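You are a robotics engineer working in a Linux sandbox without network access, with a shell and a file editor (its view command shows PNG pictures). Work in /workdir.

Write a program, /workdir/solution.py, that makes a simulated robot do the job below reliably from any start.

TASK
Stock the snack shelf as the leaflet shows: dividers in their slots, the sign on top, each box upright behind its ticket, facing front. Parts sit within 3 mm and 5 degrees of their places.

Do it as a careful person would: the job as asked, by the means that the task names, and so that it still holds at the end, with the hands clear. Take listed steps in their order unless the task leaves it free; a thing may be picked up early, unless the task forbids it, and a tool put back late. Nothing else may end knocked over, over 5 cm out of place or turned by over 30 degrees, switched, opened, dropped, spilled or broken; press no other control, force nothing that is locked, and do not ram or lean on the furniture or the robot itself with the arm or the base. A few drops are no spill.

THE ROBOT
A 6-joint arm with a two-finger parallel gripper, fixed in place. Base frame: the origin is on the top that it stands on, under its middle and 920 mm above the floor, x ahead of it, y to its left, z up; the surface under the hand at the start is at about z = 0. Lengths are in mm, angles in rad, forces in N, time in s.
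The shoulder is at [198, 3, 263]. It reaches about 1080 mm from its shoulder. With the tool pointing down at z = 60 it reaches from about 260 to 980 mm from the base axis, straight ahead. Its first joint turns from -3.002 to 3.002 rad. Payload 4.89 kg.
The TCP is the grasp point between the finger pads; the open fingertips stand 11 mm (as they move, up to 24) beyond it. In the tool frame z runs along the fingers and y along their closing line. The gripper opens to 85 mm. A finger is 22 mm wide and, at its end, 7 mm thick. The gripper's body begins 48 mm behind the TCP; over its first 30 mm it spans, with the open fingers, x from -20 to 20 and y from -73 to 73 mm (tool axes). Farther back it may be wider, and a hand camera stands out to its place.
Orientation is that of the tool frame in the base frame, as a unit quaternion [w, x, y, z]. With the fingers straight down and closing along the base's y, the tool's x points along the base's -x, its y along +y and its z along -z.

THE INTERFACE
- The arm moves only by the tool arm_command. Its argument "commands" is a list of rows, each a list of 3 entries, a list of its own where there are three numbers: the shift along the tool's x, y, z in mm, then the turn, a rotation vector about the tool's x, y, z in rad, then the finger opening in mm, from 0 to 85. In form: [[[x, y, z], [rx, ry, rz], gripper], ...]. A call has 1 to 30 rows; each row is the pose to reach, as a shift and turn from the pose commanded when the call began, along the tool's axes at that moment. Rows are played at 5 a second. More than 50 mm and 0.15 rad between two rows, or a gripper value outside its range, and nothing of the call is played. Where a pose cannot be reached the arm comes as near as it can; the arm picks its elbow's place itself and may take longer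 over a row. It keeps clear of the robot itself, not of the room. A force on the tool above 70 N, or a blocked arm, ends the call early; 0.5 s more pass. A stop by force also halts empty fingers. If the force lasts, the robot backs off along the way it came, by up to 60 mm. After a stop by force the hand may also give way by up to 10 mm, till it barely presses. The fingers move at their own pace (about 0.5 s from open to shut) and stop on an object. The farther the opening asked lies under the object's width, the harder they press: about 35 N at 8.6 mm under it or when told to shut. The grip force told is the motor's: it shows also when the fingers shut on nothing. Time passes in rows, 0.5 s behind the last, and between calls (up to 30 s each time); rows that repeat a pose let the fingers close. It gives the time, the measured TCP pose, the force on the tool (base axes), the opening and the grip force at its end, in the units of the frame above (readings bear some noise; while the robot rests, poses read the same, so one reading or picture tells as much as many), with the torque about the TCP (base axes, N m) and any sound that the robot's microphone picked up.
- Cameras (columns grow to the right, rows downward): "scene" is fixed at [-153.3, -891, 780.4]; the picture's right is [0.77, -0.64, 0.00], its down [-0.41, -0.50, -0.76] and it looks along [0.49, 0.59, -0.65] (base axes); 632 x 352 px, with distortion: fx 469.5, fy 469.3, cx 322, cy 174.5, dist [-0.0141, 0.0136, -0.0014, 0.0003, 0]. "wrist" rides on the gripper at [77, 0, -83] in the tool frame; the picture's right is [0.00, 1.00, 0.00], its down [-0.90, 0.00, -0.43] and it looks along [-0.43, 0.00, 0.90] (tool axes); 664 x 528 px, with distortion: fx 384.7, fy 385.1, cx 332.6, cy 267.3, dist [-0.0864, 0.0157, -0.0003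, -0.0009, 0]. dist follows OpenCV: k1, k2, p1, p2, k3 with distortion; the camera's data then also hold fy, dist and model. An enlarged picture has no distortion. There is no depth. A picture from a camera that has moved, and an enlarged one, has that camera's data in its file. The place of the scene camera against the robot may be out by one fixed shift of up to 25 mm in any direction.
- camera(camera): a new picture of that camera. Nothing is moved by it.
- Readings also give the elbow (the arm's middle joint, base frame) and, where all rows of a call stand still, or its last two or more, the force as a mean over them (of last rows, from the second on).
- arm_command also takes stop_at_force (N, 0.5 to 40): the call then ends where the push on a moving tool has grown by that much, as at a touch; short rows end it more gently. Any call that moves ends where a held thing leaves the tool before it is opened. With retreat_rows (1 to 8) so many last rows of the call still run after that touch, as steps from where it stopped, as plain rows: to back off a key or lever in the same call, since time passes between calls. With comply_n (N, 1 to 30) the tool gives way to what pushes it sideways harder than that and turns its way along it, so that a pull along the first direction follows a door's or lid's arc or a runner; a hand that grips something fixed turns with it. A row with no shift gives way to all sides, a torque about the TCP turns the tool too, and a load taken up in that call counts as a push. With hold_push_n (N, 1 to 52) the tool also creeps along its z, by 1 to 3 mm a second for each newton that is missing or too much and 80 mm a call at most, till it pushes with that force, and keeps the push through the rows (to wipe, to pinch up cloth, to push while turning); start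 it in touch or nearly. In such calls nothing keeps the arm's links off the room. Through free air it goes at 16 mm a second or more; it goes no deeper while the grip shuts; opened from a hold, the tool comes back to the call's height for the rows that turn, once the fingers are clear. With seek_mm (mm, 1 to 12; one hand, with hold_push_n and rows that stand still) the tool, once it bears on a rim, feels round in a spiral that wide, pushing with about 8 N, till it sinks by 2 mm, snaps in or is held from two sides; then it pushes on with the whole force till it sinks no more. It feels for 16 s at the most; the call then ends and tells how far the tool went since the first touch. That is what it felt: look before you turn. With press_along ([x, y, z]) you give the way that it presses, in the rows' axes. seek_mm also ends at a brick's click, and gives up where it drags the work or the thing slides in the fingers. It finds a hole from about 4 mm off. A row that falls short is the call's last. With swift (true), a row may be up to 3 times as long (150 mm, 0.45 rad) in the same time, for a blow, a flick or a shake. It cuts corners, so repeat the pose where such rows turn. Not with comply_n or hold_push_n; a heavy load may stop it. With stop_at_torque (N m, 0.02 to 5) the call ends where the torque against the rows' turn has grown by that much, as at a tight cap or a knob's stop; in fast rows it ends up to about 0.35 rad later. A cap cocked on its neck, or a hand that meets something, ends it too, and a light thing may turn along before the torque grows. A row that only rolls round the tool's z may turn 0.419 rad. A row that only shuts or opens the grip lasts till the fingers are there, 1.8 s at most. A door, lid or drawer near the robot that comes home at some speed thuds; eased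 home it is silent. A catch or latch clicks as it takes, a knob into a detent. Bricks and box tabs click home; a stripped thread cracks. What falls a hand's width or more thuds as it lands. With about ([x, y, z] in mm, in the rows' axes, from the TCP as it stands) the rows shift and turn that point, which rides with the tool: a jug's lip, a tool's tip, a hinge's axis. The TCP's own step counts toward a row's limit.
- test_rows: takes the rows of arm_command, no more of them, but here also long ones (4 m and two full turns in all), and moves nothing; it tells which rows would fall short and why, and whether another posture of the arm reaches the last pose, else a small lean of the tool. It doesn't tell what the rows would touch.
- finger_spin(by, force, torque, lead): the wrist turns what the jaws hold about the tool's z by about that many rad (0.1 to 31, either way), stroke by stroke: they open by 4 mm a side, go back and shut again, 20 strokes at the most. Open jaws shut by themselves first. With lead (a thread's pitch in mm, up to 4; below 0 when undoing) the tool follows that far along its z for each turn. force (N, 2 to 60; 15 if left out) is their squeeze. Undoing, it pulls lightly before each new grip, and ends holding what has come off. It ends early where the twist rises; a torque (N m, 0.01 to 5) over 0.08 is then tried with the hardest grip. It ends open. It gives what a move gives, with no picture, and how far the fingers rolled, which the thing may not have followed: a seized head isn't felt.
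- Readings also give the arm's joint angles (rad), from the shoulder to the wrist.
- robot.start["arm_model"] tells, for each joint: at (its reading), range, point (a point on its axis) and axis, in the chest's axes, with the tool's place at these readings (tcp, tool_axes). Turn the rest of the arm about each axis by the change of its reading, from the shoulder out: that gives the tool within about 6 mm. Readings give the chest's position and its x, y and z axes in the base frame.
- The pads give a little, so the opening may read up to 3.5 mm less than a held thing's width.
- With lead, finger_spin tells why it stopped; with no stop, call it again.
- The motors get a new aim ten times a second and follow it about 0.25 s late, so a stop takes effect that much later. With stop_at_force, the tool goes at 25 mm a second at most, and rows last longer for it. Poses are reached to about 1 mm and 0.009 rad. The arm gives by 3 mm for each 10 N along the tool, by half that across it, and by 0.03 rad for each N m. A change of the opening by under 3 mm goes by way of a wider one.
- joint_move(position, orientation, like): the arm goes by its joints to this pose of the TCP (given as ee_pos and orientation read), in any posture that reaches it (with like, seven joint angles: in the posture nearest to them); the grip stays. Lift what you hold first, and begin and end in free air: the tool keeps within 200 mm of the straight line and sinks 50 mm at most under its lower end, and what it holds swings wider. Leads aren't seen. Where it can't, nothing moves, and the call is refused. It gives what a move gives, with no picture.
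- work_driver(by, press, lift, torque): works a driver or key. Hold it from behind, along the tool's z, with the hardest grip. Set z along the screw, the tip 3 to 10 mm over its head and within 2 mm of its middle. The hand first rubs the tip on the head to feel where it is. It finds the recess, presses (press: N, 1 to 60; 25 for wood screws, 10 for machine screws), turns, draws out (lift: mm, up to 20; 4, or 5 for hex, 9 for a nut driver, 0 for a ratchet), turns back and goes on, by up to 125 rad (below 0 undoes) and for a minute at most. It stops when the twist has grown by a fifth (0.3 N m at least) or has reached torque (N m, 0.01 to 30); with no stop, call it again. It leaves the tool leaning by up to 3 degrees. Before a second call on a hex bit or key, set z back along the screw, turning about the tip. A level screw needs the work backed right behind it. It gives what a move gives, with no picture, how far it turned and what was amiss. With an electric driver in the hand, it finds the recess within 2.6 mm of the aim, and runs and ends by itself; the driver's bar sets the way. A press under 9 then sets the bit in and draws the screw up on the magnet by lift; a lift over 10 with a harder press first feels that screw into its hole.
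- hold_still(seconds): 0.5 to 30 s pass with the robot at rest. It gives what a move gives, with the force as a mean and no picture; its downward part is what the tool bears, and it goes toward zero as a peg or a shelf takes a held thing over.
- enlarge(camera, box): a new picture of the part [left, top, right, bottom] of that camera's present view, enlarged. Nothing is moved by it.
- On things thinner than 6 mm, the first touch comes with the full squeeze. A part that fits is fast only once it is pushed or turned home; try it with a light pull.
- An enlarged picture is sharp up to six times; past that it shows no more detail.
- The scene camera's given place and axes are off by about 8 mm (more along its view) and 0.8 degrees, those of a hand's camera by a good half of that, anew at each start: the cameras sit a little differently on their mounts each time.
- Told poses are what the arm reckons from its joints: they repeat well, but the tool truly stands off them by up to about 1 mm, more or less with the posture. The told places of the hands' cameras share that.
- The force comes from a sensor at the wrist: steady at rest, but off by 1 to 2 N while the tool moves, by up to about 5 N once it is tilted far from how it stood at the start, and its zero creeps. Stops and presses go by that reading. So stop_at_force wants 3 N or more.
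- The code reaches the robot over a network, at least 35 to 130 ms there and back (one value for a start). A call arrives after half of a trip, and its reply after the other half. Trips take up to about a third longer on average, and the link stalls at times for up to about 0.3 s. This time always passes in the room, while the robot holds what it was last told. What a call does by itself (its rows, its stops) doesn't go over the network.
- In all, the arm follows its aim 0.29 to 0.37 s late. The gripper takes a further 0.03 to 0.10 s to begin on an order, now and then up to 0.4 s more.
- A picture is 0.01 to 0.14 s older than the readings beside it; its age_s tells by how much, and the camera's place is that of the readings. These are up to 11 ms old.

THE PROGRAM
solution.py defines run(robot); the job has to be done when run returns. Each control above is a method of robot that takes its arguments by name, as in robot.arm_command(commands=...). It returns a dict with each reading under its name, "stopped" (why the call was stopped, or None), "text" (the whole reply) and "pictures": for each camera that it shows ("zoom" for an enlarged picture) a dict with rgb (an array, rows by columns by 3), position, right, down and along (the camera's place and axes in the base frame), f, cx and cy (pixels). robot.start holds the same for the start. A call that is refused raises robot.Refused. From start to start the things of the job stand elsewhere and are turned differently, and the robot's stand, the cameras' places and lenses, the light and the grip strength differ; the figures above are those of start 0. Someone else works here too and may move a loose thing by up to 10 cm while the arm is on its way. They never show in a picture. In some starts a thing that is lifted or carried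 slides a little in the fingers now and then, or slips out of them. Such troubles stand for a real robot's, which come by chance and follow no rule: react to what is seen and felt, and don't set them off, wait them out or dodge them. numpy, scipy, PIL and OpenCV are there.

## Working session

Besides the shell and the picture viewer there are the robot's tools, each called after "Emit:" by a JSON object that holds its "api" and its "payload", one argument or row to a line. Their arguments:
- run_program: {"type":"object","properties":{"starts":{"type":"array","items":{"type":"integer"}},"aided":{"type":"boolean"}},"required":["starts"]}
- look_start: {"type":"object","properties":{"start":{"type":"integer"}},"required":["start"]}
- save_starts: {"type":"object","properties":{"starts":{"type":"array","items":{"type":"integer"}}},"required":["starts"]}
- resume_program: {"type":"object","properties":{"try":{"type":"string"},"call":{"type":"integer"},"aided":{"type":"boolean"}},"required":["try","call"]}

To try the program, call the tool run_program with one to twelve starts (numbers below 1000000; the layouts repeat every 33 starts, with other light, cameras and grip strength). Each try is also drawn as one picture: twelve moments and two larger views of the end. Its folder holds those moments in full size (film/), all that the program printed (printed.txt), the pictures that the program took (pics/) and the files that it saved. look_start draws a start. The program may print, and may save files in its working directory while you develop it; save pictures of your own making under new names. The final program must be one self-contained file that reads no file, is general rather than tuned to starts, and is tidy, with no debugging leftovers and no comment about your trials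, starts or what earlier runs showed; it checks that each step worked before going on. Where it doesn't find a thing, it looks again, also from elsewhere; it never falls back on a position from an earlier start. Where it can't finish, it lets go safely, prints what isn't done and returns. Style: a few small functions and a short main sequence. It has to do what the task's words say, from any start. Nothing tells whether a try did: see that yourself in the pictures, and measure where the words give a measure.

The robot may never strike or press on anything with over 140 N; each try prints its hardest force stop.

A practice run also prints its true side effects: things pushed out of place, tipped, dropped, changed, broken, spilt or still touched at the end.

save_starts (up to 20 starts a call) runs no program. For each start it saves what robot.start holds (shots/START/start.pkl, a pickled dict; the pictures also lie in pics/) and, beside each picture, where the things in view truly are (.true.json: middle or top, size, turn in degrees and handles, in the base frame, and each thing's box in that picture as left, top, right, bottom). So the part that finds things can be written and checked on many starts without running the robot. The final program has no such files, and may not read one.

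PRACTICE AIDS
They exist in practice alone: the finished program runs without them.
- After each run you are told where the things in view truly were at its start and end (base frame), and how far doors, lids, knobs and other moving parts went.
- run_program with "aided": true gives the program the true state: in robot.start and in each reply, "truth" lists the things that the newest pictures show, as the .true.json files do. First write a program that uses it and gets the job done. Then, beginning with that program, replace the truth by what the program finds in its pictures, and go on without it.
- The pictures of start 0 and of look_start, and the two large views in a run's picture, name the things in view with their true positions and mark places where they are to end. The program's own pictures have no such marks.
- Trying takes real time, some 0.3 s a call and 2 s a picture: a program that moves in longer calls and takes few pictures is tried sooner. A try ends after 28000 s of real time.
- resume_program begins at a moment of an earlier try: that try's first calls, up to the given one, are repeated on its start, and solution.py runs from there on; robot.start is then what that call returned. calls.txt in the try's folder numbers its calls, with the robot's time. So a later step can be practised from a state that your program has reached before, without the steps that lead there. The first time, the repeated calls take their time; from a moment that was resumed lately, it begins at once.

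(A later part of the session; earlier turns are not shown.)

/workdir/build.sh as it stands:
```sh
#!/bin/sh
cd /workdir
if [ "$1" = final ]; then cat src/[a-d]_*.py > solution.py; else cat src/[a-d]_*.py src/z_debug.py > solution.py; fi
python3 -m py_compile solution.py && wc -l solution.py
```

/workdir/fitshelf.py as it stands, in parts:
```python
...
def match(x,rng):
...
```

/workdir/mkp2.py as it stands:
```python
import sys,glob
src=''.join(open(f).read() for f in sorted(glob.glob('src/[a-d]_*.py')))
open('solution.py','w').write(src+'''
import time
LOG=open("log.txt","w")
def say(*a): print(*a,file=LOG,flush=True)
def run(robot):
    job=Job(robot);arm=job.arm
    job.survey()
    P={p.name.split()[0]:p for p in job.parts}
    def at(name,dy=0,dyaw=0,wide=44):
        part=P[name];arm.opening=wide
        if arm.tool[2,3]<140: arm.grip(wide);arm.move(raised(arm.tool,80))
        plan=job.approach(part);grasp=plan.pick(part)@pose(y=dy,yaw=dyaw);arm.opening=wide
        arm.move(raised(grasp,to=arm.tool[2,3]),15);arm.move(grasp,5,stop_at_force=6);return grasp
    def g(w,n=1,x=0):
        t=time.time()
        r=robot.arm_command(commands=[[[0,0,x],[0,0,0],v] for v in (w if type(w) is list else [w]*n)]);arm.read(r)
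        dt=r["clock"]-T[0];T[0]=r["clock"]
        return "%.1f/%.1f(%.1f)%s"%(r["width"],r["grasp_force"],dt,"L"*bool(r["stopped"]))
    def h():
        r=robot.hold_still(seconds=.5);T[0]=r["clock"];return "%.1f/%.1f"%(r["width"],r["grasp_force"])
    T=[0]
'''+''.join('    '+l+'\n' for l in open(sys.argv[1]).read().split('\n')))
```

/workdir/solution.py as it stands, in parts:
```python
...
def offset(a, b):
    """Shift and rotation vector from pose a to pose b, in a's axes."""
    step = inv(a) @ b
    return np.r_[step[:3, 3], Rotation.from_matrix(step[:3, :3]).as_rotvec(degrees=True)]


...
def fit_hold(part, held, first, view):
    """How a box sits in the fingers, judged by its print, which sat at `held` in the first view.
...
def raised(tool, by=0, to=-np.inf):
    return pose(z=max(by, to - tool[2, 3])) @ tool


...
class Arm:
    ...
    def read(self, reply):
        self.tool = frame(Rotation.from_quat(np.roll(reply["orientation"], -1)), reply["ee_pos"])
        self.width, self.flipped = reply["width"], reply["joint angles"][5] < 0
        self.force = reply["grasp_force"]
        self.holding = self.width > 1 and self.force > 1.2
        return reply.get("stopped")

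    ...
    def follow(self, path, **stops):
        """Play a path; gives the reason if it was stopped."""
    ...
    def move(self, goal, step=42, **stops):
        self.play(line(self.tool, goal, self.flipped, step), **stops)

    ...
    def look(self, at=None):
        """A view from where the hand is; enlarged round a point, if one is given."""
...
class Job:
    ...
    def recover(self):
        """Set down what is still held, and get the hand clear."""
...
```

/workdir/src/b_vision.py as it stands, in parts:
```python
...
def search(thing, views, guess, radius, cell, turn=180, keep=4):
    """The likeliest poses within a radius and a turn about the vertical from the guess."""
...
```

```bash
cd /workdir && for d in runs/051_start*; do echo $d; cat $d/log.txt | cut -c1-120; done; tail -5 runs/051_start58/calls.txt | cut -c1-300
```

```text
runs/051_start20
gummies 28.50 28.3/1.2(1.3)>28.3/1.5 28.9/1.3(1.4)>28.9/1.4 29.1/1.2(1.4)>29.1/0.5
gummies 28.00 28.3/1.1(1.3)>28.3/0.9 27.3/2.3(1.5)>27.3/2.6 28.3/0.8(1.4)>28.3/0.9
gummies 27.50 27.6/1.5(1.4)>27.6/1.7 28.1/1.4(1.5)>28.1/1.2 26.5/3.0(1.9)>26.5/2.6
gummies 27.00 26.5/2.6(1.6)>26.5/3.1 27.6/1.6(1.4)>27.6/1.8 26.5/2.8(1.6)>26.5/2.6
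gummies 26.50 26.8/2.2(1.4)>26.8/2.2 26.5/2.8(1.6)>26.5/3.0 27.3/1.9(1.6)>27.3/1.6
gummies 26.00 26.8/2.5(1.4)>26.8/1.9 26.0/3.1(1.6)>26.0/3.2 26.8/2.2(1.3)>26.8/2.8
gummies 25.50 25.5/4.1(1.3)>25.5/4.0 26.5/3.2(1.4)>26.5/3.1 26.0/2.9(1.4)>26.0/3.5
gummies 25.00 26.0/3.4(1.4)>26.0/3.1 26.0/3.4(1.3)>26.0/2.9 25.5/3.8(1.4)>25.5/4.0
gummies 24.50 24.7/5.0(1.6)>24.7/5.4 24.7/5.3(1.5)>24.7/5.5 25.5/4.4(1.3)>25.5/4.0
gummies 24.00 23.7/0.1(1.7)L>23.7/0.0 23.7/0.1(1.3)>23.7/0.0 23.7/0.1(1.4)>23.7/0.1
fig 28.50 27.3/2.1(1.6)>27.3/1.9 28.3/0.8(1.3)>28.3/0.9 28.3/1.0(1.4)>28.9/0.5
fig 28.00 28.1/1.3(1.4)>28.1/1.1 28.3/1.3(1.3)>28.3/1.2 26.8/2.8(1.5)>26.8/2.4
fig 27.50 26.8/2.5(1.6)>26.8/1.8 26.8/2.1(1.6)>26.8/2.3 27.3/2.0(1.5)>27.3/1.8
fig 27.00 27.6/1.6(1.6)>27.6/2.0 26.8/2.4(1.6)>26.8/2.0 27.3/1.9(1.6)>27.3/2.0
fig 26.50 26.8/2.0(1.4)>26.8/2.2 26.0/3.0(1.5)>26.0/2.9 28.1/0.2(1.7)L>26.8/0.0
wafers 29.40 29.9/0.7(1.4)>29.9/0.7 29.9/0.4(1.3)>29.9/0.0 29.9/0.1(1.4)>29.9/0.1
wafers 29.25 29.6/2.2(1.4)>29.6/2.1 29.9/0.9(1.4)>29.9/0.6 29.9/0.2(1.3)>29.9/0.6
wafers 29.10 29.6/2.1(1.4)>29.6/2.3 29.9/1.0(1.4)>29.9/1.1 29.6/2.8(1.4)>29.6/2.4
wafers 28.95 29.9/1.1(1.5)>29.9/1.0 29.6/2.7(1.6)>29.6/2.6 29.6/1.2(1.4)>29.6/0.9
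wafers 28.80 29.6/2.6(1.3)>29.6/2.8 29.6/3.8(1.3)>29.6/3.2 29.6/1.4(1.3)>29.6/1.3
wafers 28.65 29.6/2.6(1.4)>29.6/2.6 29.6/3.3(1.4)>29.6/4.0 29.6/3.5(1.3)>29.6/4.3
wafers 28.50 29.6/3.8(1.3)>29.6/3.6 29.6/3.7(1.4)>29.6/4.0 29.6/4.5(1.4)>29.6/4.5
wafers 28.35 29.6/3.8(1.4)>29.6/3.9 29.6/4.0(1.4)>29.6/3.8 29.6/3.7(1.4)>29.6/4.1
wafers 28.20 29.6/3.7(1.4)>29.6/4.4 29.6/3.7(1.3)>29.6/3.9 29.6/4.0(1.3)>29.6/4.3
wafers 28.05 28.1/0.1(1.8)L>28.1/0.1 28.1/0.1(1.4)>28.1/0.0 28.1/0.0(1.3)>28.1/0.1
S 0.0/33.1(2.5) 0.0/33.0
runs/051_start48
gummies 28.50 28.5/1.0(1.4)>28.5/0.9 28.8/1.2(1.4)>28.8/1.0 27.3/1.7(1.6)>27.3/1.6
gummies 28.00 27.3/2.1(1.8)>27.3/1.8 28.5/1.1(1.4)>28.5/1.1 27.3/2.3(1.6)>27.3/2.4
gummies 27.50 27.3/2.5(1.6)>27.3/1.7 27.6/1.4(1.4)>27.6/1.4 27.9/0.0(1.7)L>27.9/0.0
fig 28.50 27.3/1.8(1.6)>27.3/1.6 28.5/1.1(1.4)>28.5/0.8 28.8/0.8(1.4)>28.8/1.5
fig 28.00 27.9/0.6(1.4)>27.9/0.9 27.3/1.8(1.6)>27.3/2.0 26.7/1.7(1.6)>26.7/2.6
fig 27.50 27.3/2.1(1.6)>27.3/1.6 27.3/1.8(1.6)>27.3/2.3 27.6/1.0(1.4)>27.6/1.9
fig 27.00 26.4/2.2(1.6)>26.4/2.4 26.1/3.3(1.6)>26.1/2.9 26.7/2.0(1.6)>26.7/2.4
fig 26.50 26.1/2.7(1.6)>26.1/2.9 27.9/0.2(1.6)L>26.7/0.1 26.7/0.0(1.3)>26.7/0.1
wafers 29.40 30.0/0.1(1.4)>30.0/0.7 30.0/0.1(1.4)>30.0/0.0 30.0/0.0(1.4)>30.0/0.0
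wafers 29.25 29.7/1.8(1.4)>29.7/2.2 30.0/0.5(1.4)>30.0/1.1 30.0/0.7(1.4)>30.0/0.4
wafers 29.10 29.7/2.3(1.4)>29.7/1.6 30.0/0.9(1.4)>30.0/1.3 29.7/3.2(1.4)>29.7/2.4
wafers 28.95 30.0/1.6(1.4)>30.0/0.8 29.7/2.3(1.4)>29.7/2.3 29.7/0.7(1.4)>29.7/1.4
wafers 28.80 29.7/2.3(1.4)>29.7/2.8 29.7/3.3(1.4)>29.7/3.3 29.7/1.9(1.6)>29.7/1.2
wafers 28.65 28.8/0.0(1.8)L>28.8/0.1 28.8/0.0(1.4)>28.8/0.0 28.8/0.0(1.4)>28.8/0.0
S 0.0/32.6(2.7) 0.0/32.7
runs/051_start51
gummies 28.50 28.4/1.2(1.3)>28.4/1.1 28.8/0.6(1.4)>28.8/0.5 29.2/0.9(1.5)>29.2/0.8
gummies 28.00 28.4/1.1(1.3)>28.4/1.7 28.4/1.0(1.3)>28.4/0.6 27.2/2.1(1.5)>27.2/1.8
gummies 27.50 26.4/2.7(1.3)>26.4/2.2 27.6/1.3(1.3)>27.6/1.8 28.0/1.7(1.3)>28.0/1.0
gummies 27.00 27.6/2.2(1.4)>27.6/1.0 26.0/3.9(1.5)>26.0/3.6 27.2/2.3(1.3)>27.2/1.7
gummies 26.50 26.8/2.5(1.3)>26.8/2.4 27.2/1.8(1.3)>27.2/1.5 26.8/2.3(1.3)>26.8/2.1
gummies 26.00 26.4/2.9(1.4)>26.4/3.2 25.2/4.9(1.3)>25.2/4.4 26.8/3.1(1.4)>26.8/2.1
gummies 25.50 26.4/2.7(1.3)>26.4/2.4 26.0/2.8(1.3)>26.0/3.2 25.2/4.0(1.3)>25.2/4.2
gummies 25.00 26.0/2.9(1.3)>26.0/3.6 26.0/3.4(1.3)>26.0/3.1 25.6/3.9(1.4)>25.6/4.1
gummies 24.50 25.6/4.0(1.3)>25.6/3.7 25.6/4.1(1.4)>25.6/3.6 25.6/3.8(1.3)>25.6/3.5
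gummies 24.00 25.6/3.9(1.3)>25.6/3.6 25.6/4.0(1.3)>25.6/4.0 25.6/4.2(1.3)>25.6/4.0
gummies 23.50 24.8/5.1(1.4)>24.8/5.1 25.2/4.6(1.3)>25.2/5.6 25.2/4.8(1.3)>25.2/4.6
gummies 23.00 24.4/5.7(1.3)>24.4/5.4 24.8/4.9(1.3)>24.8/5.6 24.8/5.2(1.3)>24.8/5.5
gummies 22.50 24.4/5.7(1.3)>24.4/6.4 24.0/6.1(1.3)>24.0/6.5 24.4/5.6(1.3)>24.4/5.3
gummies 22.00 24.0/6.9(1.3)>24.0/6.8 24.0/5.7(1.3)>24.0/6.2 23.6/6.6(1.3)>23.6/6.7
gummies 21.50 23.2/6.5(1.4)>23.2/6.5 23.6/5.7(1.3)>23.6/5.9 23.2/7.4(1.4)>23.2/6.6
fig 28.50 27.2/1.7(1.7)>27.2/2.2 26.8/2.4(1.5)>26.8/2.5 26.8/2.6(1.5)>26.8/2.5
fig 28.00 28.0/1.4(1.3)>28.0/1.0 28.4/0.7(1.4)>28.4/1.3 28.4/0.0(1.6)L>28.4/0.2
wafers 29.40 29.6/1.5(1.3)>29.6/1.3 30.0/1.3(1.3)>30.0/0.9 30.0/0.2(1.3)>30.0/0.5
wafers 29.25 29.6/2.7(1.5)>29.6/1.7 30.0/1.3(1.3)>30.0/1.0 30.0/0.9(1.3)>30.0/0.4
wafers 29.10 29.6/2.5(1.4)>29.6/2.3 30.0/1.1(1.3)>30.0/0.9 29.6/2.5(1.3)>29.6/3.2
wafers 28.95 29.6/0.6(1.3)>29.6/1.5 29.6/2.4(1.3)>29.6/2.9 29.6/1.1(1.3)>29.6/1.2
wafers 28.80 29.6/2.9(1.4)>29.6/2.9 29.6/3.7(1.3)>29.6/3.4 29.6/1.5(1.3)>29.6/1.7
wafers 28.65 29.6/2.9(1.4)>29.6/2.5 29.6/4.0(1.3)>29.6/3.4 29.6/4.0(1.3)>29.6/4.0
wafers 28.50 29.6/3.9(1.3)>29.6/4.0 29.6/4.1(1.3)>29.6/5.0 29.6/3.6(1.4)>29.6/4.2
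wafers 28.35 29.6/4.3(1.3)>29.6/4.0 29.6/4.0(1.3)>29.6/3.9 29.6/4.3(1.3)>29.6/4.0
wafers 28.20 29.6/4.3(1.3)>29.6/3.9 29.6/4.5(1.3)>29.6/4.3 29.6/4.5(1.3)>29.6/3.8
wafers 28.05 29.6/4.6(1.3)>29.6/4.5 29.6/4.1(1.3)>29.6/4.0 29.6/4.1(1.3)>29.6/3.7
wafers 27.90 29.6/4.3(1.3)>29.6/4.6 29.6/3.7(1.3)>29.6/4.3 29.6/4.0(1.3)>29.6/4.0
wafers 27.75 27.2/0.0(1.9)L>27.2/0.1 27.2/0.0(1.3)>27.2/0.2 27.2/0.0(1.4)>27.2/0.1
S 0.0/31.1(2.4) 0.0/31.4
runs/051_start58
gummies 28.50 27.6/1.6(1.6)>27.6/1.4 28.8/1.2(1.4)>28.8/0.8 28.3/0.0(1.8)L>28.8/0.4
fig 28.50 27.1/1.5(1.4)>27.1/1.8 28.8/1.4(1.4)>28.8/0.6 27.6/1.5(1.6)>27.6/1.4
fig 28.00 27.6/2.0(1.6)>27.6/1.7 27.6/0.9(1.6)>27.6/1.9 28.3/0.0(1.9)L>28.8/0.6
92 159.9 s arm_command
93 161.1 s test_rows
94 161.7 s test_rows
95 167.4 s arm_command
96 168.6 s arm_command
```

```bash
cd /workdir && cat > tmp/p1.txt <<'EOF'
def fz():
    r=robot.hold_still(seconds=1);T[0]=r["clock"];return np.array(r["contact_force"])
def reach(name):
    for k in range(3):
        try: return at(name)
        except Trouble as t: say("trouble",t);job.recover()
def weigh(name,w):
    grasp=reach(name);part=P[name];f0=fz()
    r=g(w,2);arm.opening=w;held=inv(grasp)@part.at;first=arm.look()
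    arm.move(raised(arm.tool,25),8);f1=fz()
    say(name,"grip",r,"weight",(f1-f0).round(2),h())
    up=arm.tool
    for k in range(2): arm.follow([raised(up,42),raised(up,84),raised(up,42),up])
    hd,m=fit_hold(part,held,first,arm.look());say("  slid",offset(held,hd).round(1),m,h())
    arm.move(grasp,5);g(44);arm.opening=44
def sweep(name,ws,reps):
    zeros=0
    for w in ws:
        out=[]
        for k in range(reps):
            g(44);r=g(w,2);out.append(r.replace("(1.","(").replace(")",""))
            zeros=zeros+1 if arm.force<.45 else 0
            if zeros>2: break
        say("%s %.2f"%(name,w),*out)
        if zeros>2: break
    g(44)
weigh("gummies",27.8);sweep("gummies",[28,27.5,27,26.5],20)
weigh("wafers",28.95);sweep("wafers",[28.95,28.8,28.65,28.5],20)
weigh("fig",27.8);sweep("fig",[28,27.5,27,26.5],20)
EOF
python3 mkp2.py tmp/p1.txt && python3 -c "import ast;ast.parse(open('solution.py').read())"
```

```text
(no output)
```

Emit:
{"api": "run_program", "payload": {
  "starts": [48,58,20]
}}

```text
start 48: the program ran to its end; ended at 432 s after 304 calls; force stops 0; side effects: snack fig broken; picture: runs/052_start48/film.png
truly, at the start (base frame, mm): stepped snack shelf middle [350.0, -30.0, 56.0], turned -92.0 degrees; gummy box middle [316.0, 382.0, 34.0], turned 77.0 degrees; shelf divider middle [313.0, 322.0, 30.0], turned -87.0 degrees; mint box middle [387.0, 275.0, 39.0], turned -86.0 degrees; shelf divider middle [314.0, 292.0, 30.0], turned -87.0 degrees; toffee box middle [459.0, 279.0, 37.0], turned -85.0 degrees; shelf divider middle [271.0, -406.0, 30.0], turned -91.0 degrees; fig roll box middle [344.0, -356.0, 41.0], turned -94.0 degrees; shelf divider middle [271.0, -376.0, 30.0], turned -91.0 degrees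; almond box middle [342.0, -470.0, 38.0], turned -90.0 degrees; pretzel box middle [453.0, 393.0, 54.0], turned -88.0 degrees; shelf divider middle [316.0, 262.0, 30.0], turned -87.0 degrees; wafer box middle [381.0, 389.0, 52.0], turned -90.0 degrees; shelf divider middle [317.0, 232.0, 30.0], turned -87.0 degrees; cocoa box middle [414.0, -471.0, 56.0], turned -89.0 degrees; shelf divider middle [272.0, -346.0, 30.0], turned -91.0 degrees
truly, at the end (base frame, mm): stepped snack shelf middle [350.0, -30.0, 56.0], turned -92.0 degrees; gummy box middle [316.0, 384.0, 34.0], turned 76.0 degrees; shelf divider middle [313.0, 322.0, 30.0], turned -87.0 degrees; mint box middle [387.0, 275.0, 39.0], turned -86.0 degrees; shelf divider middle [314.0, 292.0, 30.0], turned -87.0 degrees; toffee box middle [459.0, 279.0, 37.0], turned -85.0 degrees; shelf divider middle [271.0, -406.0, 30.0], turned -91.0 degrees; fig roll box middle [344.0, -356.0, 41.0], turned -94.0 degrees; shelf divider middle [271.0, -376.0, 30.0], turned -91.0 degrees; almond box middle [342.0, -470.0, 38.0], turned -90.0 degrees; pretzel box middle [453.0, 393.0, 54.0], turned -88.0 degrees; shelf divider middle [316.0, 262.0, 30.0], turned -87.0 degrees; wafer box middle [382.0, 388.0, 52.0], turned -91.0 degrees; shelf divider middle [317.0, 232.0, 30.0], turned -87.0 degrees; cocoa box middle [414.0, -471.0, 56.0], turned -89.0 degrees; shelf divider middle [272.0, -346.0, 30.0], turned -91.0 degrees

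start 58: the program ran to its end; ended at 649 s after 464 calls; force stops 0; side effects: none; picture: runs/052_start58/film.png
truly, at the start (base frame, mm): stepped snack shelf middle [322.0, -167.0, 56.0], turned -89.0 degrees; gummy box middle [299.0, 257.0, 34.0], turned -148.0 degrees; shelf divider middle [302.0, 206.0, 30.0], turned -96.0 degrees; mint box middle [368.0, 147.0, 39.0], turned -95.0 degrees; shelf divider middle [299.0, 176.0, 30.0], turned -96.0 degrees; toffee box middle [440.0, 140.0, 37.0], turned -94.0 degrees; shelf divider middle [282.0, -542.0, 30.0], turned -92.0 degrees; fig roll box middle [356.0, -494.0, 41.0], turned -95.0 degrees; shelf divider middle [283.0, -512.0, 30.0], turned -92.0 degrees; almond box middle [351.0, -608.0, 38.0], turned -91.0 degrees; pretzel box middle [466.0, 234.0, 54.0], turned -104.0 degrees; shelf divider middle [296.0, 146.0, 30.0], turned -96.0 degrees; wafer box middle [380.0, 261.0, 52.0], turned -99.0 degrees; shelf divider middle [292.0, 116.0, 30.0], turned -96.0 degrees; cocoa box middle [423.0, -611.0, 56.0], turned -90.0 degrees; shelf divider middle [284.0, -482.0, 30.0], turned -92.0 degrees
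truly, at the end (base frame, mm): stepped snack shelf middle [322.0, -167.0, 56.0], turned -89.0 degrees; gummy box middle [300.0, 256.0, 34.0], turned -148.0 degrees; shelf divider middle [302.0, 206.0, 30.0], turned -96.0 degrees; mint box middle [368.0, 147.0, 39.0], turned -95.0 degrees; shelf divider middle [299.0, 176.0, 30.0], turned -96.0 degrees; shelf divider middle [282.0, -542.0, 30.0], turned -92.0 degrees; fig roll box middle [355.0, -494.0, 41.0], turned -95.0 degrees; shelf divider middle [283.0, -512.0, 30.0], turned -92.0 degrees; almond box middle [351.0, -608.0, 38.0], turned -91.0 degrees; shelf divider middle [296.0, 146.0, 30.0], turned -96.0 degrees; wafer box middle [381.0, 262.0, 52.0], turned -99.0 degrees; shelf divider middle [292.0, 116.0, 30.0], turned -96.0 degrees; cocoa box middle [423.0, -611.0, 56.0], turned -90.0 degrees; shelf divider middle [284.0, -482.0, 30.0], turned -92.0 degrees; oat box middle [279.0, -616.0, 50.0], turned -90.0 degrees; shelf divider middle [286.0, -452.0, 30.0], turned -92.0 degrees

start 20: the program ran to its end; ended at 425 s after 313 calls; force stops 0; side effects: snack fig broken; picture: runs/052_start20/film.png
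truly, at the start (base frame, mm): stepped snack shelf middle [350.0, -32.0, 56.0], turned -88.0 degrees; gummy box middle [310.0, 428.0, 34.0], turned -98.0 degrees; shelf divider middle [297.0, 355.0, 30.0], turned -100.0 degrees; mint box middle [359.0, 292.0, 39.0], turned -99.0 degrees; shelf divider middle [292.0, 325.0, 30.0], turned -100.0 degrees; toffee box middle [416.0, 292.0, 37.0], turned -98.0 degrees; shelf divider middle [287.0, -407.0, 30.0], turned -94.0 degrees; fig roll box middle [362.0, -361.0, 41.0], turned -97.0 degrees; shelf divider middle [289.0, -377.0, 30.0], turned -94.0 degrees; almond box middle [354.0, -475.0, 38.0], turned -93.0 degrees; pretzel box middle [450.0, 392.0, 54.0], turned -101.0 degrees; shelf divider middle [287.0, 296.0, 30.0], turned -100.0 degrees; wafer box middle [372.0, 417.0, 52.0], turned -60.0 degrees; shelf divider middle [282.0, 266.0, 30.0], turned -100.0 degrees; cocoa box middle [426.0, -480.0, 56.0], turned -92.0 degrees; shelf divider middle [291.0, -347.0, 30.0], turned -94.0 degrees
truly, at the end (base frame, mm): stepped snack shelf middle [350.0, -32.0, 56.0], turned -88.0 degrees; shelf divider middle [287.0, -407.0, 30.0], turned -94.0 degrees; fig roll box middle [361.0, -361.0, 41.0], turned -97.0 degrees; shelf divider middle [289.0, -377.0, 30.0], turned -94.0 degrees; almond box middle [354.0, -475.0, 38.0], turned -93.0 degrees; pretzel box middle [450.0, 392.0, 54.0], turned -101.0 degrees; cocoa box middle [426.0, -480.0, 56.0], turned -92.0 degrees; shelf divider middle [291.0, -347.0, 30.0], turned -94.0 degrees; oat box middle [281.0, -481.0, 50.0], turned -92.0 degrees; shelf divider middle [293.0, -317.0, 30.0], turned -94.0 degrees; cheese bite box middle [434.0, -366.0, 54.0], turned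 -95.0 degrees; header sign middle [499.0, 325.0, 77.0], turned -100.0 degrees; stock tray middle [353.0, -418.0, 8.0], turned -94.0 degrees; sponge middle [170.0, -345.0, 16.0]; snack shelf leaflet middle [585.0, -397.0, 133.0], turned -90.0 degrees; shortbread box middle [183.0, -525.0, 38.0], turned -87.0 degrees
```

```bash
cd /workdir; for d in runs/052_start*; do echo $d; cat $d/log.txt | cut -c1-320; done
```

```text
runs/052_start20
gummies grip 27.3/1.7(1.5) weight [-1.  -1.3 -1.3] 27.3/1.6
  slid [-0.   0.   0.   0.  -0.4 -0. ] 110 27.3/1.6
gummies 28.00 28.3/1.0(3 26.8/2.0(6 28.1/1.2(4 28.3/1.0(4 29.1/0.2(7L 28.1/0.0(3 28.1/0.1(4
wafers grip 29.6/1.5(1.7)L weight [ 0.3 -0.2 -1.2] 29.6/1.1
  slid [-0. -0. -0.  0.  0.  0.] 240 29.6/1.6
wafers 28.95 29.6/0.9(4 29.1/2.6(4 29.6/1.3(3 29.6/0.6(4 29.1/2.8(3 29.6/1.0(3 29.6/0.6(5 29.1/1.9(4 29.6/0.9(4 29.6/0.5(4 29.1/2.0(4 29.6/0.6(4 29.6/0.4(4 29.1/2.4(4 29.6/1.0(4 29.6/0.8(3 29.1/2.6(4 29.6/1.0(3 29.6/0.2(4 29.1/2.3(3
wafers 28.80 29.6/0.7(4 29.1/2.6(6 29.6/0.8(4 29.1/2.5(3 29.6/0.8(4 29.1/2.6(3 29.6/0.4(4 29.1/2.4(4 29.6/1.2(3 29.1/2.8(4 29.6/1.3(4 29.1/2.7(4 29.6/1.2(4 29.1/2.8(4 29.6/1.7(4 29.1/2.7(4 29.6/1.0(3 29.1/2.7(4 29.6/1.2(4 29.1/2.2(3
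wafers 28.65 29.6/1.1(4 29.1/2.3(4 29.6/1.2(4 29.1/3.4(4 29.6/0.6(3 29.1/3.1(4 29.6/1.0(4 29.1/2.6(3 29.6/0.3(4 29.1/2.6(4 29.6/0.7(3 29.1/2.6(4 29.6/1.7(4 29.1/2.6(4 29.6/0.9(4 29.1/2.9(3 29.6/1.2(3 29.1/2.7(4 29.6/1.6(4 29.1/3.2(4
wafers 28.50 29.1/3.6(4 29.6/1.1(3 29.1/2.8(4 29.1/3.4(4 29.6/1.2(7 29.1/2.3(3 29.1/3.6(4 29.6/1.7(3 29.1/3.1(4 29.1/3.9(4 29.6/2.6(4 29.1/3.0(4 29.1/3.0(4 29.6/1.5(3 29.1/3.2(3 29.1/3.7(4 29.6/1.2(4 29.1/3.0(3 29.1/3.3(6 29.6/1.3(4
fig grip 26.5/2.7(1.5) weight [-0.5  0.1 -1.2] 26.5/2.3
  slid [ 0.  0. -0.  0.  0. -0.] 191 26.5/2.6
fig 28.00 26.8/1.9(6 28.1/1.0(4 28.3/1.4(3 26.8/2.3(6 28.1/1.3(4 27.3/2.5(5 28.3/1.1(4 26.8/1.6(6 28.1/1.0(4 28.9/0.1(6L 28.1/0.0(4 28.1/0.1(3
runs/052_start48
trouble stopped in row 16: the force on the tool changed by as much as was asked; the commanded pose now lies on the row's line, as far along as the tool got
gummies grip 26.7/2.2(1.5) weight [-0.1  0.2 -1.6] 26.7/2.2
  slid [ 0.2 -0.  -0.1 -0.   0.   0. ] 119 26.7/1.6
gummies 28.00 27.9/1.0(4 28.5/1.0(8 26.7/1.9(6 27.9/1.9(4 32.4/0.7(6L 28.5/0.1(3 28.5/0.1(4 28.5/0.1(4
wafers grip 29.7/1.8(1.4) weight [ 0.4  1.  -1.5] 29.7/1.6
  slid [-0.  0. -0. -0. -0. -0.] 180 29.7/1.8
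wafers 28.95 29.7/2.9(4 29.7/1.0(4 29.7/2.2(4 29.7/0.7(4 29.7/2.3(4 29.7/1.1(4 29.7/2.5(3 29.7/1.2(4 29.7/3.1(4 29.7/0.7(4 29.7/2.4(3 29.7/1.4(6 29.7/3.2(4 30.0/0.7(4 29.7/2.9(4 29.7/1.1(4 29.7/2.5(4 29.7/1.1(3 29.7/2.6(4 30.0/1.1(4
wafers 28.80 29.7/2.8(4 29.7/3.2(4 29.7/1.3(4 29.7/2.3(4 29.7/3.5(4 29.7/0.9(4 29.7/2.1(4 29.7/3.5(4 29.7/1.4(4 29.7/2.6(4 29.7/3.8(4 29.7/1.9(4 29.7/2.4(4 29.7/3.4(4 29.7/1.1(4 29.7/3.3(3 29.7/3.1(4 29.7/1.0(4 29.7/2.4(4 29.7/2.8(4
wafers 28.65 29.7/3.6(4 29.7/4.1(4 29.7/4.5(4 29.7/3.9(4 29.7/4.0(4 29.7/3.8(4 29.7/3.7(4 29.7/4.2(4 29.7/3.4(4 29.7/3.3(4 29.7/3.7(5 29.7/4.5(4 29.7/3.7(4 29.7/3.8(4 29.7/3.6(4 29.7/3.5(4 29.7/3.6(4 29.7/4.0(4 29.7/3.7(4 29.7/4.1(4
wafers 28.50 29.7/3.4(4 29.7/4.6(4 29.7/4.0(4 29.7/3.7(4 29.7/3.7(4 29.7/3.8(3 29.7/3.7(4 29.7/4.0(4 29.7/4.0(4 29.7/3.9(4 29.7/3.8(4 29.7/3.2(4 29.7/4.3(4 29.7/3.7(4 29.7/3.9(4 29.7/4.4(4 29.7/3.9(4 29.7/4.0(4 29.7/3.5(4 29.7/3.7(4
fig grip 26.7/2.7(1.6) weight [-0.2  0.5 -1.9] 26.7/2.3
  slid [ 0. -0. -0.  0.  0. -0.] 195 26.7/2.5
fig 28.00 27.9/1.2(4 28.5/1.2(4 27.3/2.3(6 27.3/2.4(6 26.7/2.0(6 27.9/1.2(4 28.8/0.1(6L 27.9/0.0(4 27.9/0.1(4
runs/052_start58
gummies grip 28.1/1.3(1.4) weight [-0.1  0.  -1.2] 28.1/0.7
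  slid [ 0. -0. -0.  0.  0. -0.] 196 28.1/1.0
gummies 28.00 27.6/1.7(6 27.6/1.4(5 27.6/1.3(6 28.3/0.1(8L 28.8/0.0(4 28.1/0.6(4 28.3/1.0(3 28.1/1.5(4 28.3/0.8(4 28.8/0.2(4 28.3/1.0(8 28.8/1.0(4 28.1/0.8(4 28.3/0.9(4 28.8/0.4(4 28.3/0.9(4 28.8/1.1(4 28.1/0.2(3 28.3/1.0(4 28.1/1.3(4
gummies 27.50 28.3/1.0(3 28.1/1.5(4 28.3/0.7(8 28.1/1.0(3 26.5/1.3(6 28.1/0.9(4 28.3/0.8(4 27.6/0.6(4 28.3/1.2(4 27.6/0.4(4 28.1/0.7(4 27.6/0.5(3 28.1/0.0(4 27.6/0.0(8L 28.1/0.4(4
wafers grip 29.7/1.5(1.4) weight [-0.3 -0.6 -0.8] 29.7/1.6
  slid [ 0. -0. -0.  0.  0.  0.] 239 29.7/1.1
wafers 28.95 29.7/1.4(4 29.7/1.8(4 29.7/2.5(4 29.9/1.1(3 29.7/1.5(4 29.7/2.0(4 29.7/2.7(3 29.7/2.4(4 29.7/1.5(4 29.7/2.1(4 29.9/0.2(4 29.7/1.7(3 29.7/2.0(4 29.7/1.8(4 29.7/2.2(3 29.7/2.0(4 29.9/0.5(4 29.7/2.1(4 29.7/2.4(4 29.7/2.3(4
wafers 28.80 29.7/2.1(4 29.7/2.0(4 29.7/1.9(4 29.7/2.4(4 29.7/2.0(4 29.7/1.9(4 29.7/2.2(3 29.7/2.3(4 29.7/2.1(4 29.7/1.6(8 29.7/2.0(4 29.7/1.9(3 29.7/2.0(4 29.7/2.3(4 29.7/2.7(4 29.7/2.5(4 29.7/2.4(4 29.7/2.1(4 29.7/2.1(4 29.7/2.1(4
wafers 28.65 29.7/2.2(3 29.7/1.7(4 29.7/2.5(4 29.7/1.6(4 29.7/2.1(4 29.7/2.5(4 29.7/2.2(6 29.7/2.2(4 29.7/2.1(2.0 29.7/2.1(3 29.7/1.5(4 29.7/1.7(4 29.7/2.4(3 29.7/1.9(4 29.7/1.6(4 29.7/1.7(3 29.7/2.3(4 29.7/2.2(4 29.7/1.9(3 29.7/1.9(4
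wafers 28.50 28.3/0.3(2.1L 28.3/0.1(4 28.3/0.1(4
fig grip 28.1/1.1(1.3) weight [ 0.   0.6 -1.6] 28.1/1.0
  slid [ 0.   0.  -0.2 -0.  -0.1 -0. ] 180 28.1/0.9
fig 28.00 28.3/0.1(8L 28.3/0.2(3 28.1/0.6(4 28.3/0.3(4 28.3/0.0(3 28.1/0.6(4 28.3/0.7(4 28.3/0.0(3 28.1/0.9(4 28.3/0.5(4 28.3/0.1(4 28.1/0.2(4 28.3/0.9(3 28.3/0.2(3 28.1/1.1(4 28.3/0.5(4 28.3/0.3(4 28.1/0.6(4 28.3/0.8(3 28.3/0.2(4
fig 27.50 28.1/0.4(4 28.3/0.5(4 27.6/0.4(4 28.3/0.2(4 28.3/0.8(4 28.1/0.8(4 28.3/1.6(4 27.6/0.5(4 28.1/0.9(4 28.3/0.3(4 27.6/0.6(4 28.1/0.3(4 27.6/0.6(3 27.6/0.5(4 28.3/0.4(4 27.6/0.7(3 28.1/0.9(4 28.3/1.1(4 27.6/0.6(8 28.3/0.5(4
fig 27.00 26.0/1.9(6 27.1/1.0(4 26.0/1.8(4 27.1/1.1(4 27.1/0.0(9L 28.1/0.6(4 27.1/0.6(4 27.6/0.8(4 28.1/0.5(3 27.1/0.7(4 27.6/0.5(4 27.1/1.6(3 27.6/0.7(4 28.1/1.1(4 27.1/1.0(4 27.6/0.8(4 27.1/1.0(3 27.6/0.8(4 28.1/0.6(4 27.1/0.5(4
fig 26.50 26.9/1.0(4 25.3/1.5(4 26.9/1.2(3 25.3/1.8(4 26.9/1.0(4 25.5/1.7(6 26.9/0.8(4 25.3/1.1(5 26.9/1.3(3 25.3/1.4(4 26.9/1.2(4 25.3/1.8(6 26.9/0.9(4 26.9/0.1(7L 27.1/0.3(4 26.9/0.5(4 27.1/0.4(4 27.6/1.0(4 26.9/0.2(4 27.1/0.8(4
```

```bash
cd /workdir && ./build.sh && cat > g4.py <<'EOF'
import re,glob,collections,numpy as np
rows=collections.defaultdict(lambda:dict(net=[],grip=[],opn=[],S=0,g=[]))
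for d in sorted(glob.glob('runs/0[1-4]*')):
    try: L=open(d+'/log.txt').read().split('\n');C=open(d+'/calls.txt').read().split('\n')
    except: continue
    if not any(l.startswith('== ') for l in L): continue
    s=int(d.split('start')[1]);R=rows[s]
    t={};k={}
    for l in C:
        m=re.match(r'(\d+) ([\d.]+) s (\w+)',l)
        if m: t[int(m.group(1))]=float(m.group(2));k[int(m.group(1))]=m.group(3)
    name='';lastw=85;first=set()
    for l in L:
        m=re.match(r'== (.*?) (\(|None)',l)
        if m: name=m.group(1)
        m=re.search(r'#(\d+) arm_c n=(\d+) t=(\d+) .* F \[(.*?)\] w ([\d.]+) ([\d.]+) ?(.*)',l)
        if m:
            n,rw,w,f=int(m.group(1)),int(m.group(2)),float(m.group(5)),float(m.group(6))
            if w<5: R['S']=max(R['S'],f)
            if rw==3 and n in t and n-1 in t and k[n-1]=='arm_command':
                dt=t[n]-t[n-1]
                if w>lastw+3: R['opn'].append(dt)
                elif w<lastw-3:
                    if name[:3] in('gum','fig','waf') and name not in first: first.add(name);R['g'].append('%s%.1f/%.1f(%.1f)%s'%(name[0],w,f,dt,'L'*bool(m.group(7).strip())))
                    elif w>20: R['grip'].append(dt)
            lastw=w
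for s,R in sorted(rows.items()):
    if R['g']: print(s,'S%.0f'%R['S'],'open %.2f'%np.mean(sorted(R['opn'])[:int(.8*len(R['opn']))]),'grip %.2f max %.1f'%(np.mean(sorted(R['grip'])[:int(.8*len(R['grip']))]),max(R['grip'])),*R['g'])
EOF
python3 g4.py | cut -c1-260
```

```text
1355 solution.py
0 S32 open 1.57 grip 1.58 max 1.6 w29.6/4.8(1.6) g24.0/5.6(1.6) f24.8/5.6(1.6) w29.6/4.2(1.6) g24.0/5.8(1.6) f24.8/5.0(1.6)
1 S24 open 1.41 grip 1.48 max 2.1 w29.6/3.8(1.5) g24.4/6.8(2.1) g24.8/5.6(1.5) f25.2/4.7(1.5) w29.6/3.5(1.5) g24.8/6.1(1.7) f25.2/5.0(1.5) w29.6/2.3(1.5) g29.6/1.0(1.5) f29.1/0.4(1.9)
3 S29 open 1.45 grip 1.50 max 1.7 w29.6/4.9(1.5) g23.7/7.0(2.1) f24.8/5.7(1.5)
4 S28 open 1.54 grip 1.51 max 2.1 w25.7/11.8(1.5) g23.1/7.0(1.5) f23.1/6.6(1.5)
5 S24 open 1.55 grip 1.69 max 2.2 w24.4/12.8(2.1) g23.2/8.0(2.2) f22.7/8.3(1.5)
6 S26 open 1.47 grip 1.46 max 1.8 w29.6/4.3(1.5) g23.9/6.3(2.1) f24.9/5.1(1.4)
7 S37 open 1.47 grip 1.50 max 1.9 w29.7/5.1(1.5) g24.1/6.6(1.5)
9 S23 open 1.55 grip 1.52 max 1.6 g25.6/3.6(1.6) f25.6/3.5(1.5)
11 S30 open 1.52 grip 1.52 max 1.8 f25.2/4.3(1.6)
12 S21 open 1.46 grip 1.50 max 1.6 w29.4/3.6(1.5) g24.8/5.7(1.5) w29.4/2.9(1.5) g24.8/5.7(1.5) f25.1/5.0(1.5)
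13 S23 open 1.45 grip 1.42 max 1.9 w29.6/3.6(1.4) g24.9/6.2(1.5) f25.2/4.4(1.5)
15 S22 open 1.50 grip 1.58 max 2.2 w29.5/2.6(1.6) g24.7/5.7(2.0) f25.2/4.9(1.6) w30.0/0.3(1.6) g29.5/1.0(1.9) f29.5/1.3(1.7)
16 S17 open 1.44 grip 1.51 max 2.3 w29.7/2.6(1.5) g24.4/6.4(2.2) f25.3/4.6(2.2) w29.7/1.5(1.6) g29.9/1.1(1.5) f29.7/0.6(1.5)
17 S19 open 1.51 grip 1.58 max 1.6 w29.5/3.1(1.6) g24.5/7.0(2.3) f24.8/4.8(2.2)
18 S24 open 1.30 grip 1.53 max 2.3 w29.6/2.7(1.4) g24.9/6.0(1.4) f25.3/5.1(1.5) w30.0/0.3(1.4) g29.6/0.5(1.4) f29.6/0.7(1.5)
19 S22 open 1.40 grip 1.54 max 1.9 w29.5/3.3(1.5) g24.5/6.5(2.2) f25.2/5.3(1.5) w29.9/1.4(1.5) g29.9/0.6(1.5) f29.5/0.3(1.5)
20 S38 open 1.47 grip 1.54 max 2.2 w28.1/0.9(1.8)L f23.1/0.0(1.7)L w29.9/0.6(1.6) g29.1/0.4(1.6) f29.1/0.4(1.6) w28.3/0.1(1.8)L g23.9/6.7(2.0) f23.7/6.7(1.6)
21 S36 open 1.29 grip 1.46 max 2.1 w29.6/5.7(1.5) g23.9/6.4(1.4) f24.4/6.1(1.5)
22 S38 open 1.36 grip 1.45 max 1.7 w29.6/1.3(1.4) g29.6/0.7(1.5) f29.3/1.5(1.5)
23 S22 open 1.39 grip 1.50 max 2.5 w29.9/0.9(1.4) g29.9/1.1(1.8) f29.6/0.3(1.5)
25 S37 open 1.46 grip 1.50 max 1.7 w29.6/5.1(1.5) g24.1/7.1(1.5) f24.4/5.9(1.5) w29.6/4.4(1.5) g24.1/6.9(1.5) f24.4/5.8(1.5)
31 S19 open 1.47 grip 1.59 max 2.2 w29.7/3.9(1.6) g24.4/2.2(2.4)L f25.5/3.6(1.6) w29.7/2.1(1.6) g24.4/6.7(2.3) f24.4/7.0(1.7)
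32 S33 open 1.52 grip 1.60 max 1.7 w29.5/4.0(1.6) g25.6/4.0(1.6) f24.8/0.0(1.9)L w29.5/4.4(1.6) g24.5/6.0(1.6) f24.5/6.4(1.5)
35 S30 open 1.47 grip 1.53 max 2.0 w29.6/3.8(1.6) g25.7/3.6(1.6) f25.7/3.6(1.6)
48 S37 open 1.53 grip 1.68 max 2.5 w27.9/0.1(1.9)L f23.7/6.5(1.6) w28.5/0.0(2.4)L g23.1/3.6(2.2)L f23.7/7.0(1.6)
51 S40 open 1.41 grip 1.50 max 1.7 w29.6/3.7(1.5) g25.6/3.5(2.1) f26.0/3.1(1.7) w29.6/4.3(1.5) g24.0/6.8(1.5) f24.0/7.2(1.6)
53 S33 open 1.39 grip 1.50 max 2.3 w29.6/4.4(1.5) g24.9/0.1(1.8)L f25.3/4.1(1.7) w29.6/5.1(1.5) g23.9/7.0(1.5) f23.9/6.5(1.5)
55 S30 open 1.43 grip 1.50 max 1.6 w29.7/4.1(1.6) g25.5/4.1(1.5) f25.2/4.4(1.7)
56 S23 open 1.43 grip 1.51 max 1.9 w29.6/4.1(1.5) g25.6/4.2(1.5) f24.0/0.1(2.2)L w29.6/3.6(1.6) g24.4/6.5(1.7) f24.4/6.6(2.2)
58 S20 open 1.55 grip 1.68 max 2.8 w29.7/2.8(1.6) g22.1/0.1(2.2)L f23.2/2.6(2.2)L
```

```bash
cd /workdir && for s in 58 48 20; do sed -n 42,52p runs/051_start$s/calls.txt | tr '\n' ';'; echo; done; cat > mkp3.py <<'EOF'
import sys
open('solution.py','w').write('''
import numpy as np
def run(robot):
    T=[robot.start["clock"]];R=[robot.start]
    def g(w,n=1,x=0,**k):
        r=robot.arm_command(commands=[[[0,0,x],[0,0,0],float(v)] for v in (w if type(w) is list else [w]*n)],**k);R[0]=r
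        dt=r["clock"]-T[0];T[0]=r["clock"]
        return "%.1f/%.1f(%.1f)%s"%(r["width"],r["grasp_force"],dt,"L"*bool(r["stopped"]))
    def h():
        r=robot.hold_still(seconds=.5);T[0]=r["clock"];R[0]=r;return "%.1f/%.1f"%(r["width"],r["grasp_force"])
    def series(name,f,n):
        out=[]
        for k in range(n):
            out.append(f())
            if "L" in out[-1]: break
        print(name,*out);g(44)
        return "L" not in out[-1]
'''+''.join('    '+l+'\n' for l in open(sys.argv[1]).read().split('\n')))
EOF
cat > tmp/p1.txt <<'EOF'
print(h())
r=robot.finger_spin(by=-0.1,force=4,lead=-1);print(r["text"]);T[0]=r["clock"]
print(h())
EOF
python3 mkp3.py tmp/p1.txt
```

```text
42 76.4 s arm_command;43 82.2 s joint_move;44 82.4 s test_rows;45 82.5 s test_rows;46 87.1 s arm_command;47 87.2 s camera;48 88.8 s arm_command;49 93.6 s arm_command;50 94.6 s arm_command;51 96.2 s arm_command;52 97.3 s hold_still;
42 77.0 s arm_command;43 78.8 s arm_command;44 78.9 s camera;45 80.8 s arm_command;46 84.8 s arm_command;47 85.8 s arm_command;48 87.2 s arm_command;49 88.3 s hold_still;50 89.5 s arm_command;51 90.9 s arm_command;52 92.0 s hold_still;
42 77.9 s joint_move;43 78.0 s test_rows;44 78.3 s test_rows;45 78.5 s test_rows;46 78.7 s test_rows;47 79.5 s test_rows;48 79.7 s test_rows;49 80.2 s test_rows;50 81.2 s test_rows;51 81.4 s test_rows;52 81.6 s test_rows;
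```

Emit:
{"api": "resume_program", "payload": {
  "try": "051_start58",
  "call": 50
}}

```text
start 58: the program ran to its end; ended at 102 s after 3 calls; force stops 0; side effects: snack gummy broken; picture: runs/053_start58/film.png
truly, at the start (base frame, mm): stepped snack shelf middle [322.0, -167.0, 56.0], turned -89.0 degrees; gummy box middle [299.0, 257.0, 34.0], turned -148.0 degrees; shelf divider middle [302.0, 206.0, 30.0], turned -96.0 degrees; mint box middle [368.0, 147.0, 39.0], turned -95.0 degrees; shelf divider middle [299.0, 176.0, 30.0], turned -96.0 degrees; toffee box middle [440.0, 140.0, 37.0], turned -94.0 degrees; shelf divider middle [282.0, -542.0, 30.0], turned -92.0 degrees; fig roll box middle [356.0, -494.0, 41.0], turned -95.0 degrees; shelf divider middle [283.0, -512.0, 30.0], turned -92.0 degrees; almond box middle [351.0, -608.0, 38.0], turned -91.0 degrees; pretzel box middle [466.0, 234.0, 54.0], turned -104.0 degrees; shelf divider middle [296.0, 146.0, 30.0], turned -96.0 degrees; wafer box middle [380.0, 261.0, 52.0], turned -99.0 degrees; shelf divider middle [292.0, 116.0, 30.0], turned -96.0 degrees; cocoa box middle [423.0, -611.0, 56.0], turned -90.0 degrees; shelf divider middle [284.0, -482.0, 30.0], turned -92.0 degrees
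truly, at the end (base frame, mm): stepped snack shelf middle [322.0, -167.0, 56.0], turned -89.0 degrees; gummy box middle [299.0, 257.0, 34.0], turned -143.0 degrees; shelf divider middle [302.0, 206.0, 30.0], turned -96.0 degrees; mint box middle [368.0, 147.0, 39.0], turned -95.0 degrees; shelf divider middle [299.0, 176.0, 30.0], turned -96.0 degrees; toffee box middle [440.0, 140.0, 37.0], turned -94.0 degrees; shelf divider middle [282.0, -542.0, 30.0], turned -92.0 degrees; fig roll box middle [356.0, -494.0, 41.0], turned -95.0 degrees; shelf divider middle [283.0, -512.0, 30.0], turned -92.0 degrees; almond box middle [351.0, -608.0, 38.0], turned -91.0 degrees; pretzel box middle [466.0, 234.0, 54.0], turned -104.0 degrees; shelf divider middle [296.0, 146.0, 30.0], turned -96.0 degrees; wafer box middle [380.0, 261.0, 52.0], turned -99.0 degrees; shelf divider middle [292.0, 116.0, 30.0], turned -96.0 degrees; cocoa box middle [423.0, -611.0, 56.0], turned -90.0 degrees; shelf divider middle [284.0, -482.0, 30.0], turned -92.0 degrees
44.4/0.1
clock: 101.1
ee_pos: [297.8, 256.0, 56.5]
orientation: [-0.002, 0.947, 0.321, -0.001]
contact_force: [0.1, 0.1, 0.1]
mean force: [0.06, 0.02, -0.01]
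ft_torque: [0.01, 0.01, 0.0]
width: 17.9
grasp_force: 0.1
joint angles: [0.424, 0.529, 0.0, 2.053, -0.564, -1.566, -0.229]
elbow: [252.0, 95.0, 630.0]
chest position: [-0.0, -0.2, 263.0]
chest axes: [[1.0, 0.0, 0.0], [0.0, 1.0, 0.0], [0.0, 0.0, 1.0]]
fingers rolled: -0.105
strokes: 1
17.9/0.0
```

```bash
cd /workdir && cat > tmp/p1.txt <<'EOF'
def m(pre,ws,**k):
    def f():
        g(pre,2);return g(ws,**k)
    return f
ok=series("from33",m(33,[22.5]*3),6)
ok=ok and series("ramp",m(36,[32,28.9,25.7,22.5,22.5]),6)
ok=ok and series("from60",m(60,[22.5]*3),6)
ok=ok and series("from44",m(44,[22.5]*3),6)
ok=ok and series("from44 22",m(44,[22]*3),6)
EOF
python3 mkp3.py tmp/p1.txt
```

```text
(no output)
```

Emit:
{"api": "resume_program", "payload": {
  "try": "051_start58",
  "call": 50
}}

```text
start 58: the program ran to its end; ended at 99 s after 3 calls; force stops 0; side effects: snack gummy broken; picture: runs/054_start58/film.png
truly, at the start (base frame, mm): stepped snack shelf middle [322.0, -167.0, 56.0], turned -89.0 degrees; gummy box middle [299.0, 257.0, 34.0], turned -148.0 degrees; shelf divider middle [302.0, 206.0, 30.0], turned -96.0 degrees; mint box middle [368.0, 147.0, 39.0], turned -95.0 degrees; shelf divider middle [299.0, 176.0, 30.0], turned -96.0 degrees; toffee box middle [440.0, 140.0, 37.0], turned -94.0 degrees; shelf divider middle [282.0, -542.0, 30.0], turned -92.0 degrees; fig roll box middle [356.0, -494.0, 41.0], turned -95.0 degrees; shelf divider middle [283.0, -512.0, 30.0], turned -92.0 degrees; almond box middle [351.0, -608.0, 38.0], turned -91.0 degrees; pretzel box middle [466.0, 234.0, 54.0], turned -104.0 degrees; shelf divider middle [296.0, 146.0, 30.0], turned -96.0 degrees; wafer box middle [380.0, 261.0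, 52.0], turned -99.0 degrees; shelf divider middle [292.0, 116.0, 30.0], turned -96.0 degrees; cocoa box middle [423.0, -611.0, 56.0], turned -90.0 degrees; shelf divider middle [284.0, -482.0, 30.0], turned -92.0 degrees
truly, at the end (base frame, mm): stepped snack shelf middle [322.0, -167.0, 56.0], turned -89.0 degrees; gummy box middle [299.0, 257.0, 34.0], turned -148.0 degrees; shelf divider middle [302.0, 206.0, 30.0], turned -96.0 degrees; mint box middle [368.0, 147.0, 39.0], turned -95.0 degrees; shelf divider middle [299.0, 176.0, 30.0], turned -96.0 degrees; toffee box middle [440.0, 140.0, 37.0], turned -94.0 degrees; shelf divider middle [282.0, -542.0, 30.0], turned -92.0 degrees; fig roll box middle [356.0, -494.0, 41.0], turned -95.0 degrees; shelf divider middle [283.0, -512.0, 30.0], turned -92.0 degrees; almond box middle [351.0, -608.0, 38.0], turned -91.0 degrees; pretzel box middle [466.0, 234.0, 54.0], turned -104.0 degrees; shelf divider middle [296.0, 146.0, 30.0], turned -96.0 degrees; wafer box middle [380.0, 261.0, 52.0], turned -99.0 degrees; shelf divider middle [292.0, 116.0, 30.0], turned -96.0 degrees; cocoa box middle [423.0, -611.0, 56.0], turned -90.0 degrees; shelf divider middle [284.0, -482.0, 30.0], turned -92.0 degrees
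from33 23.2/1.6(2.1)L
```

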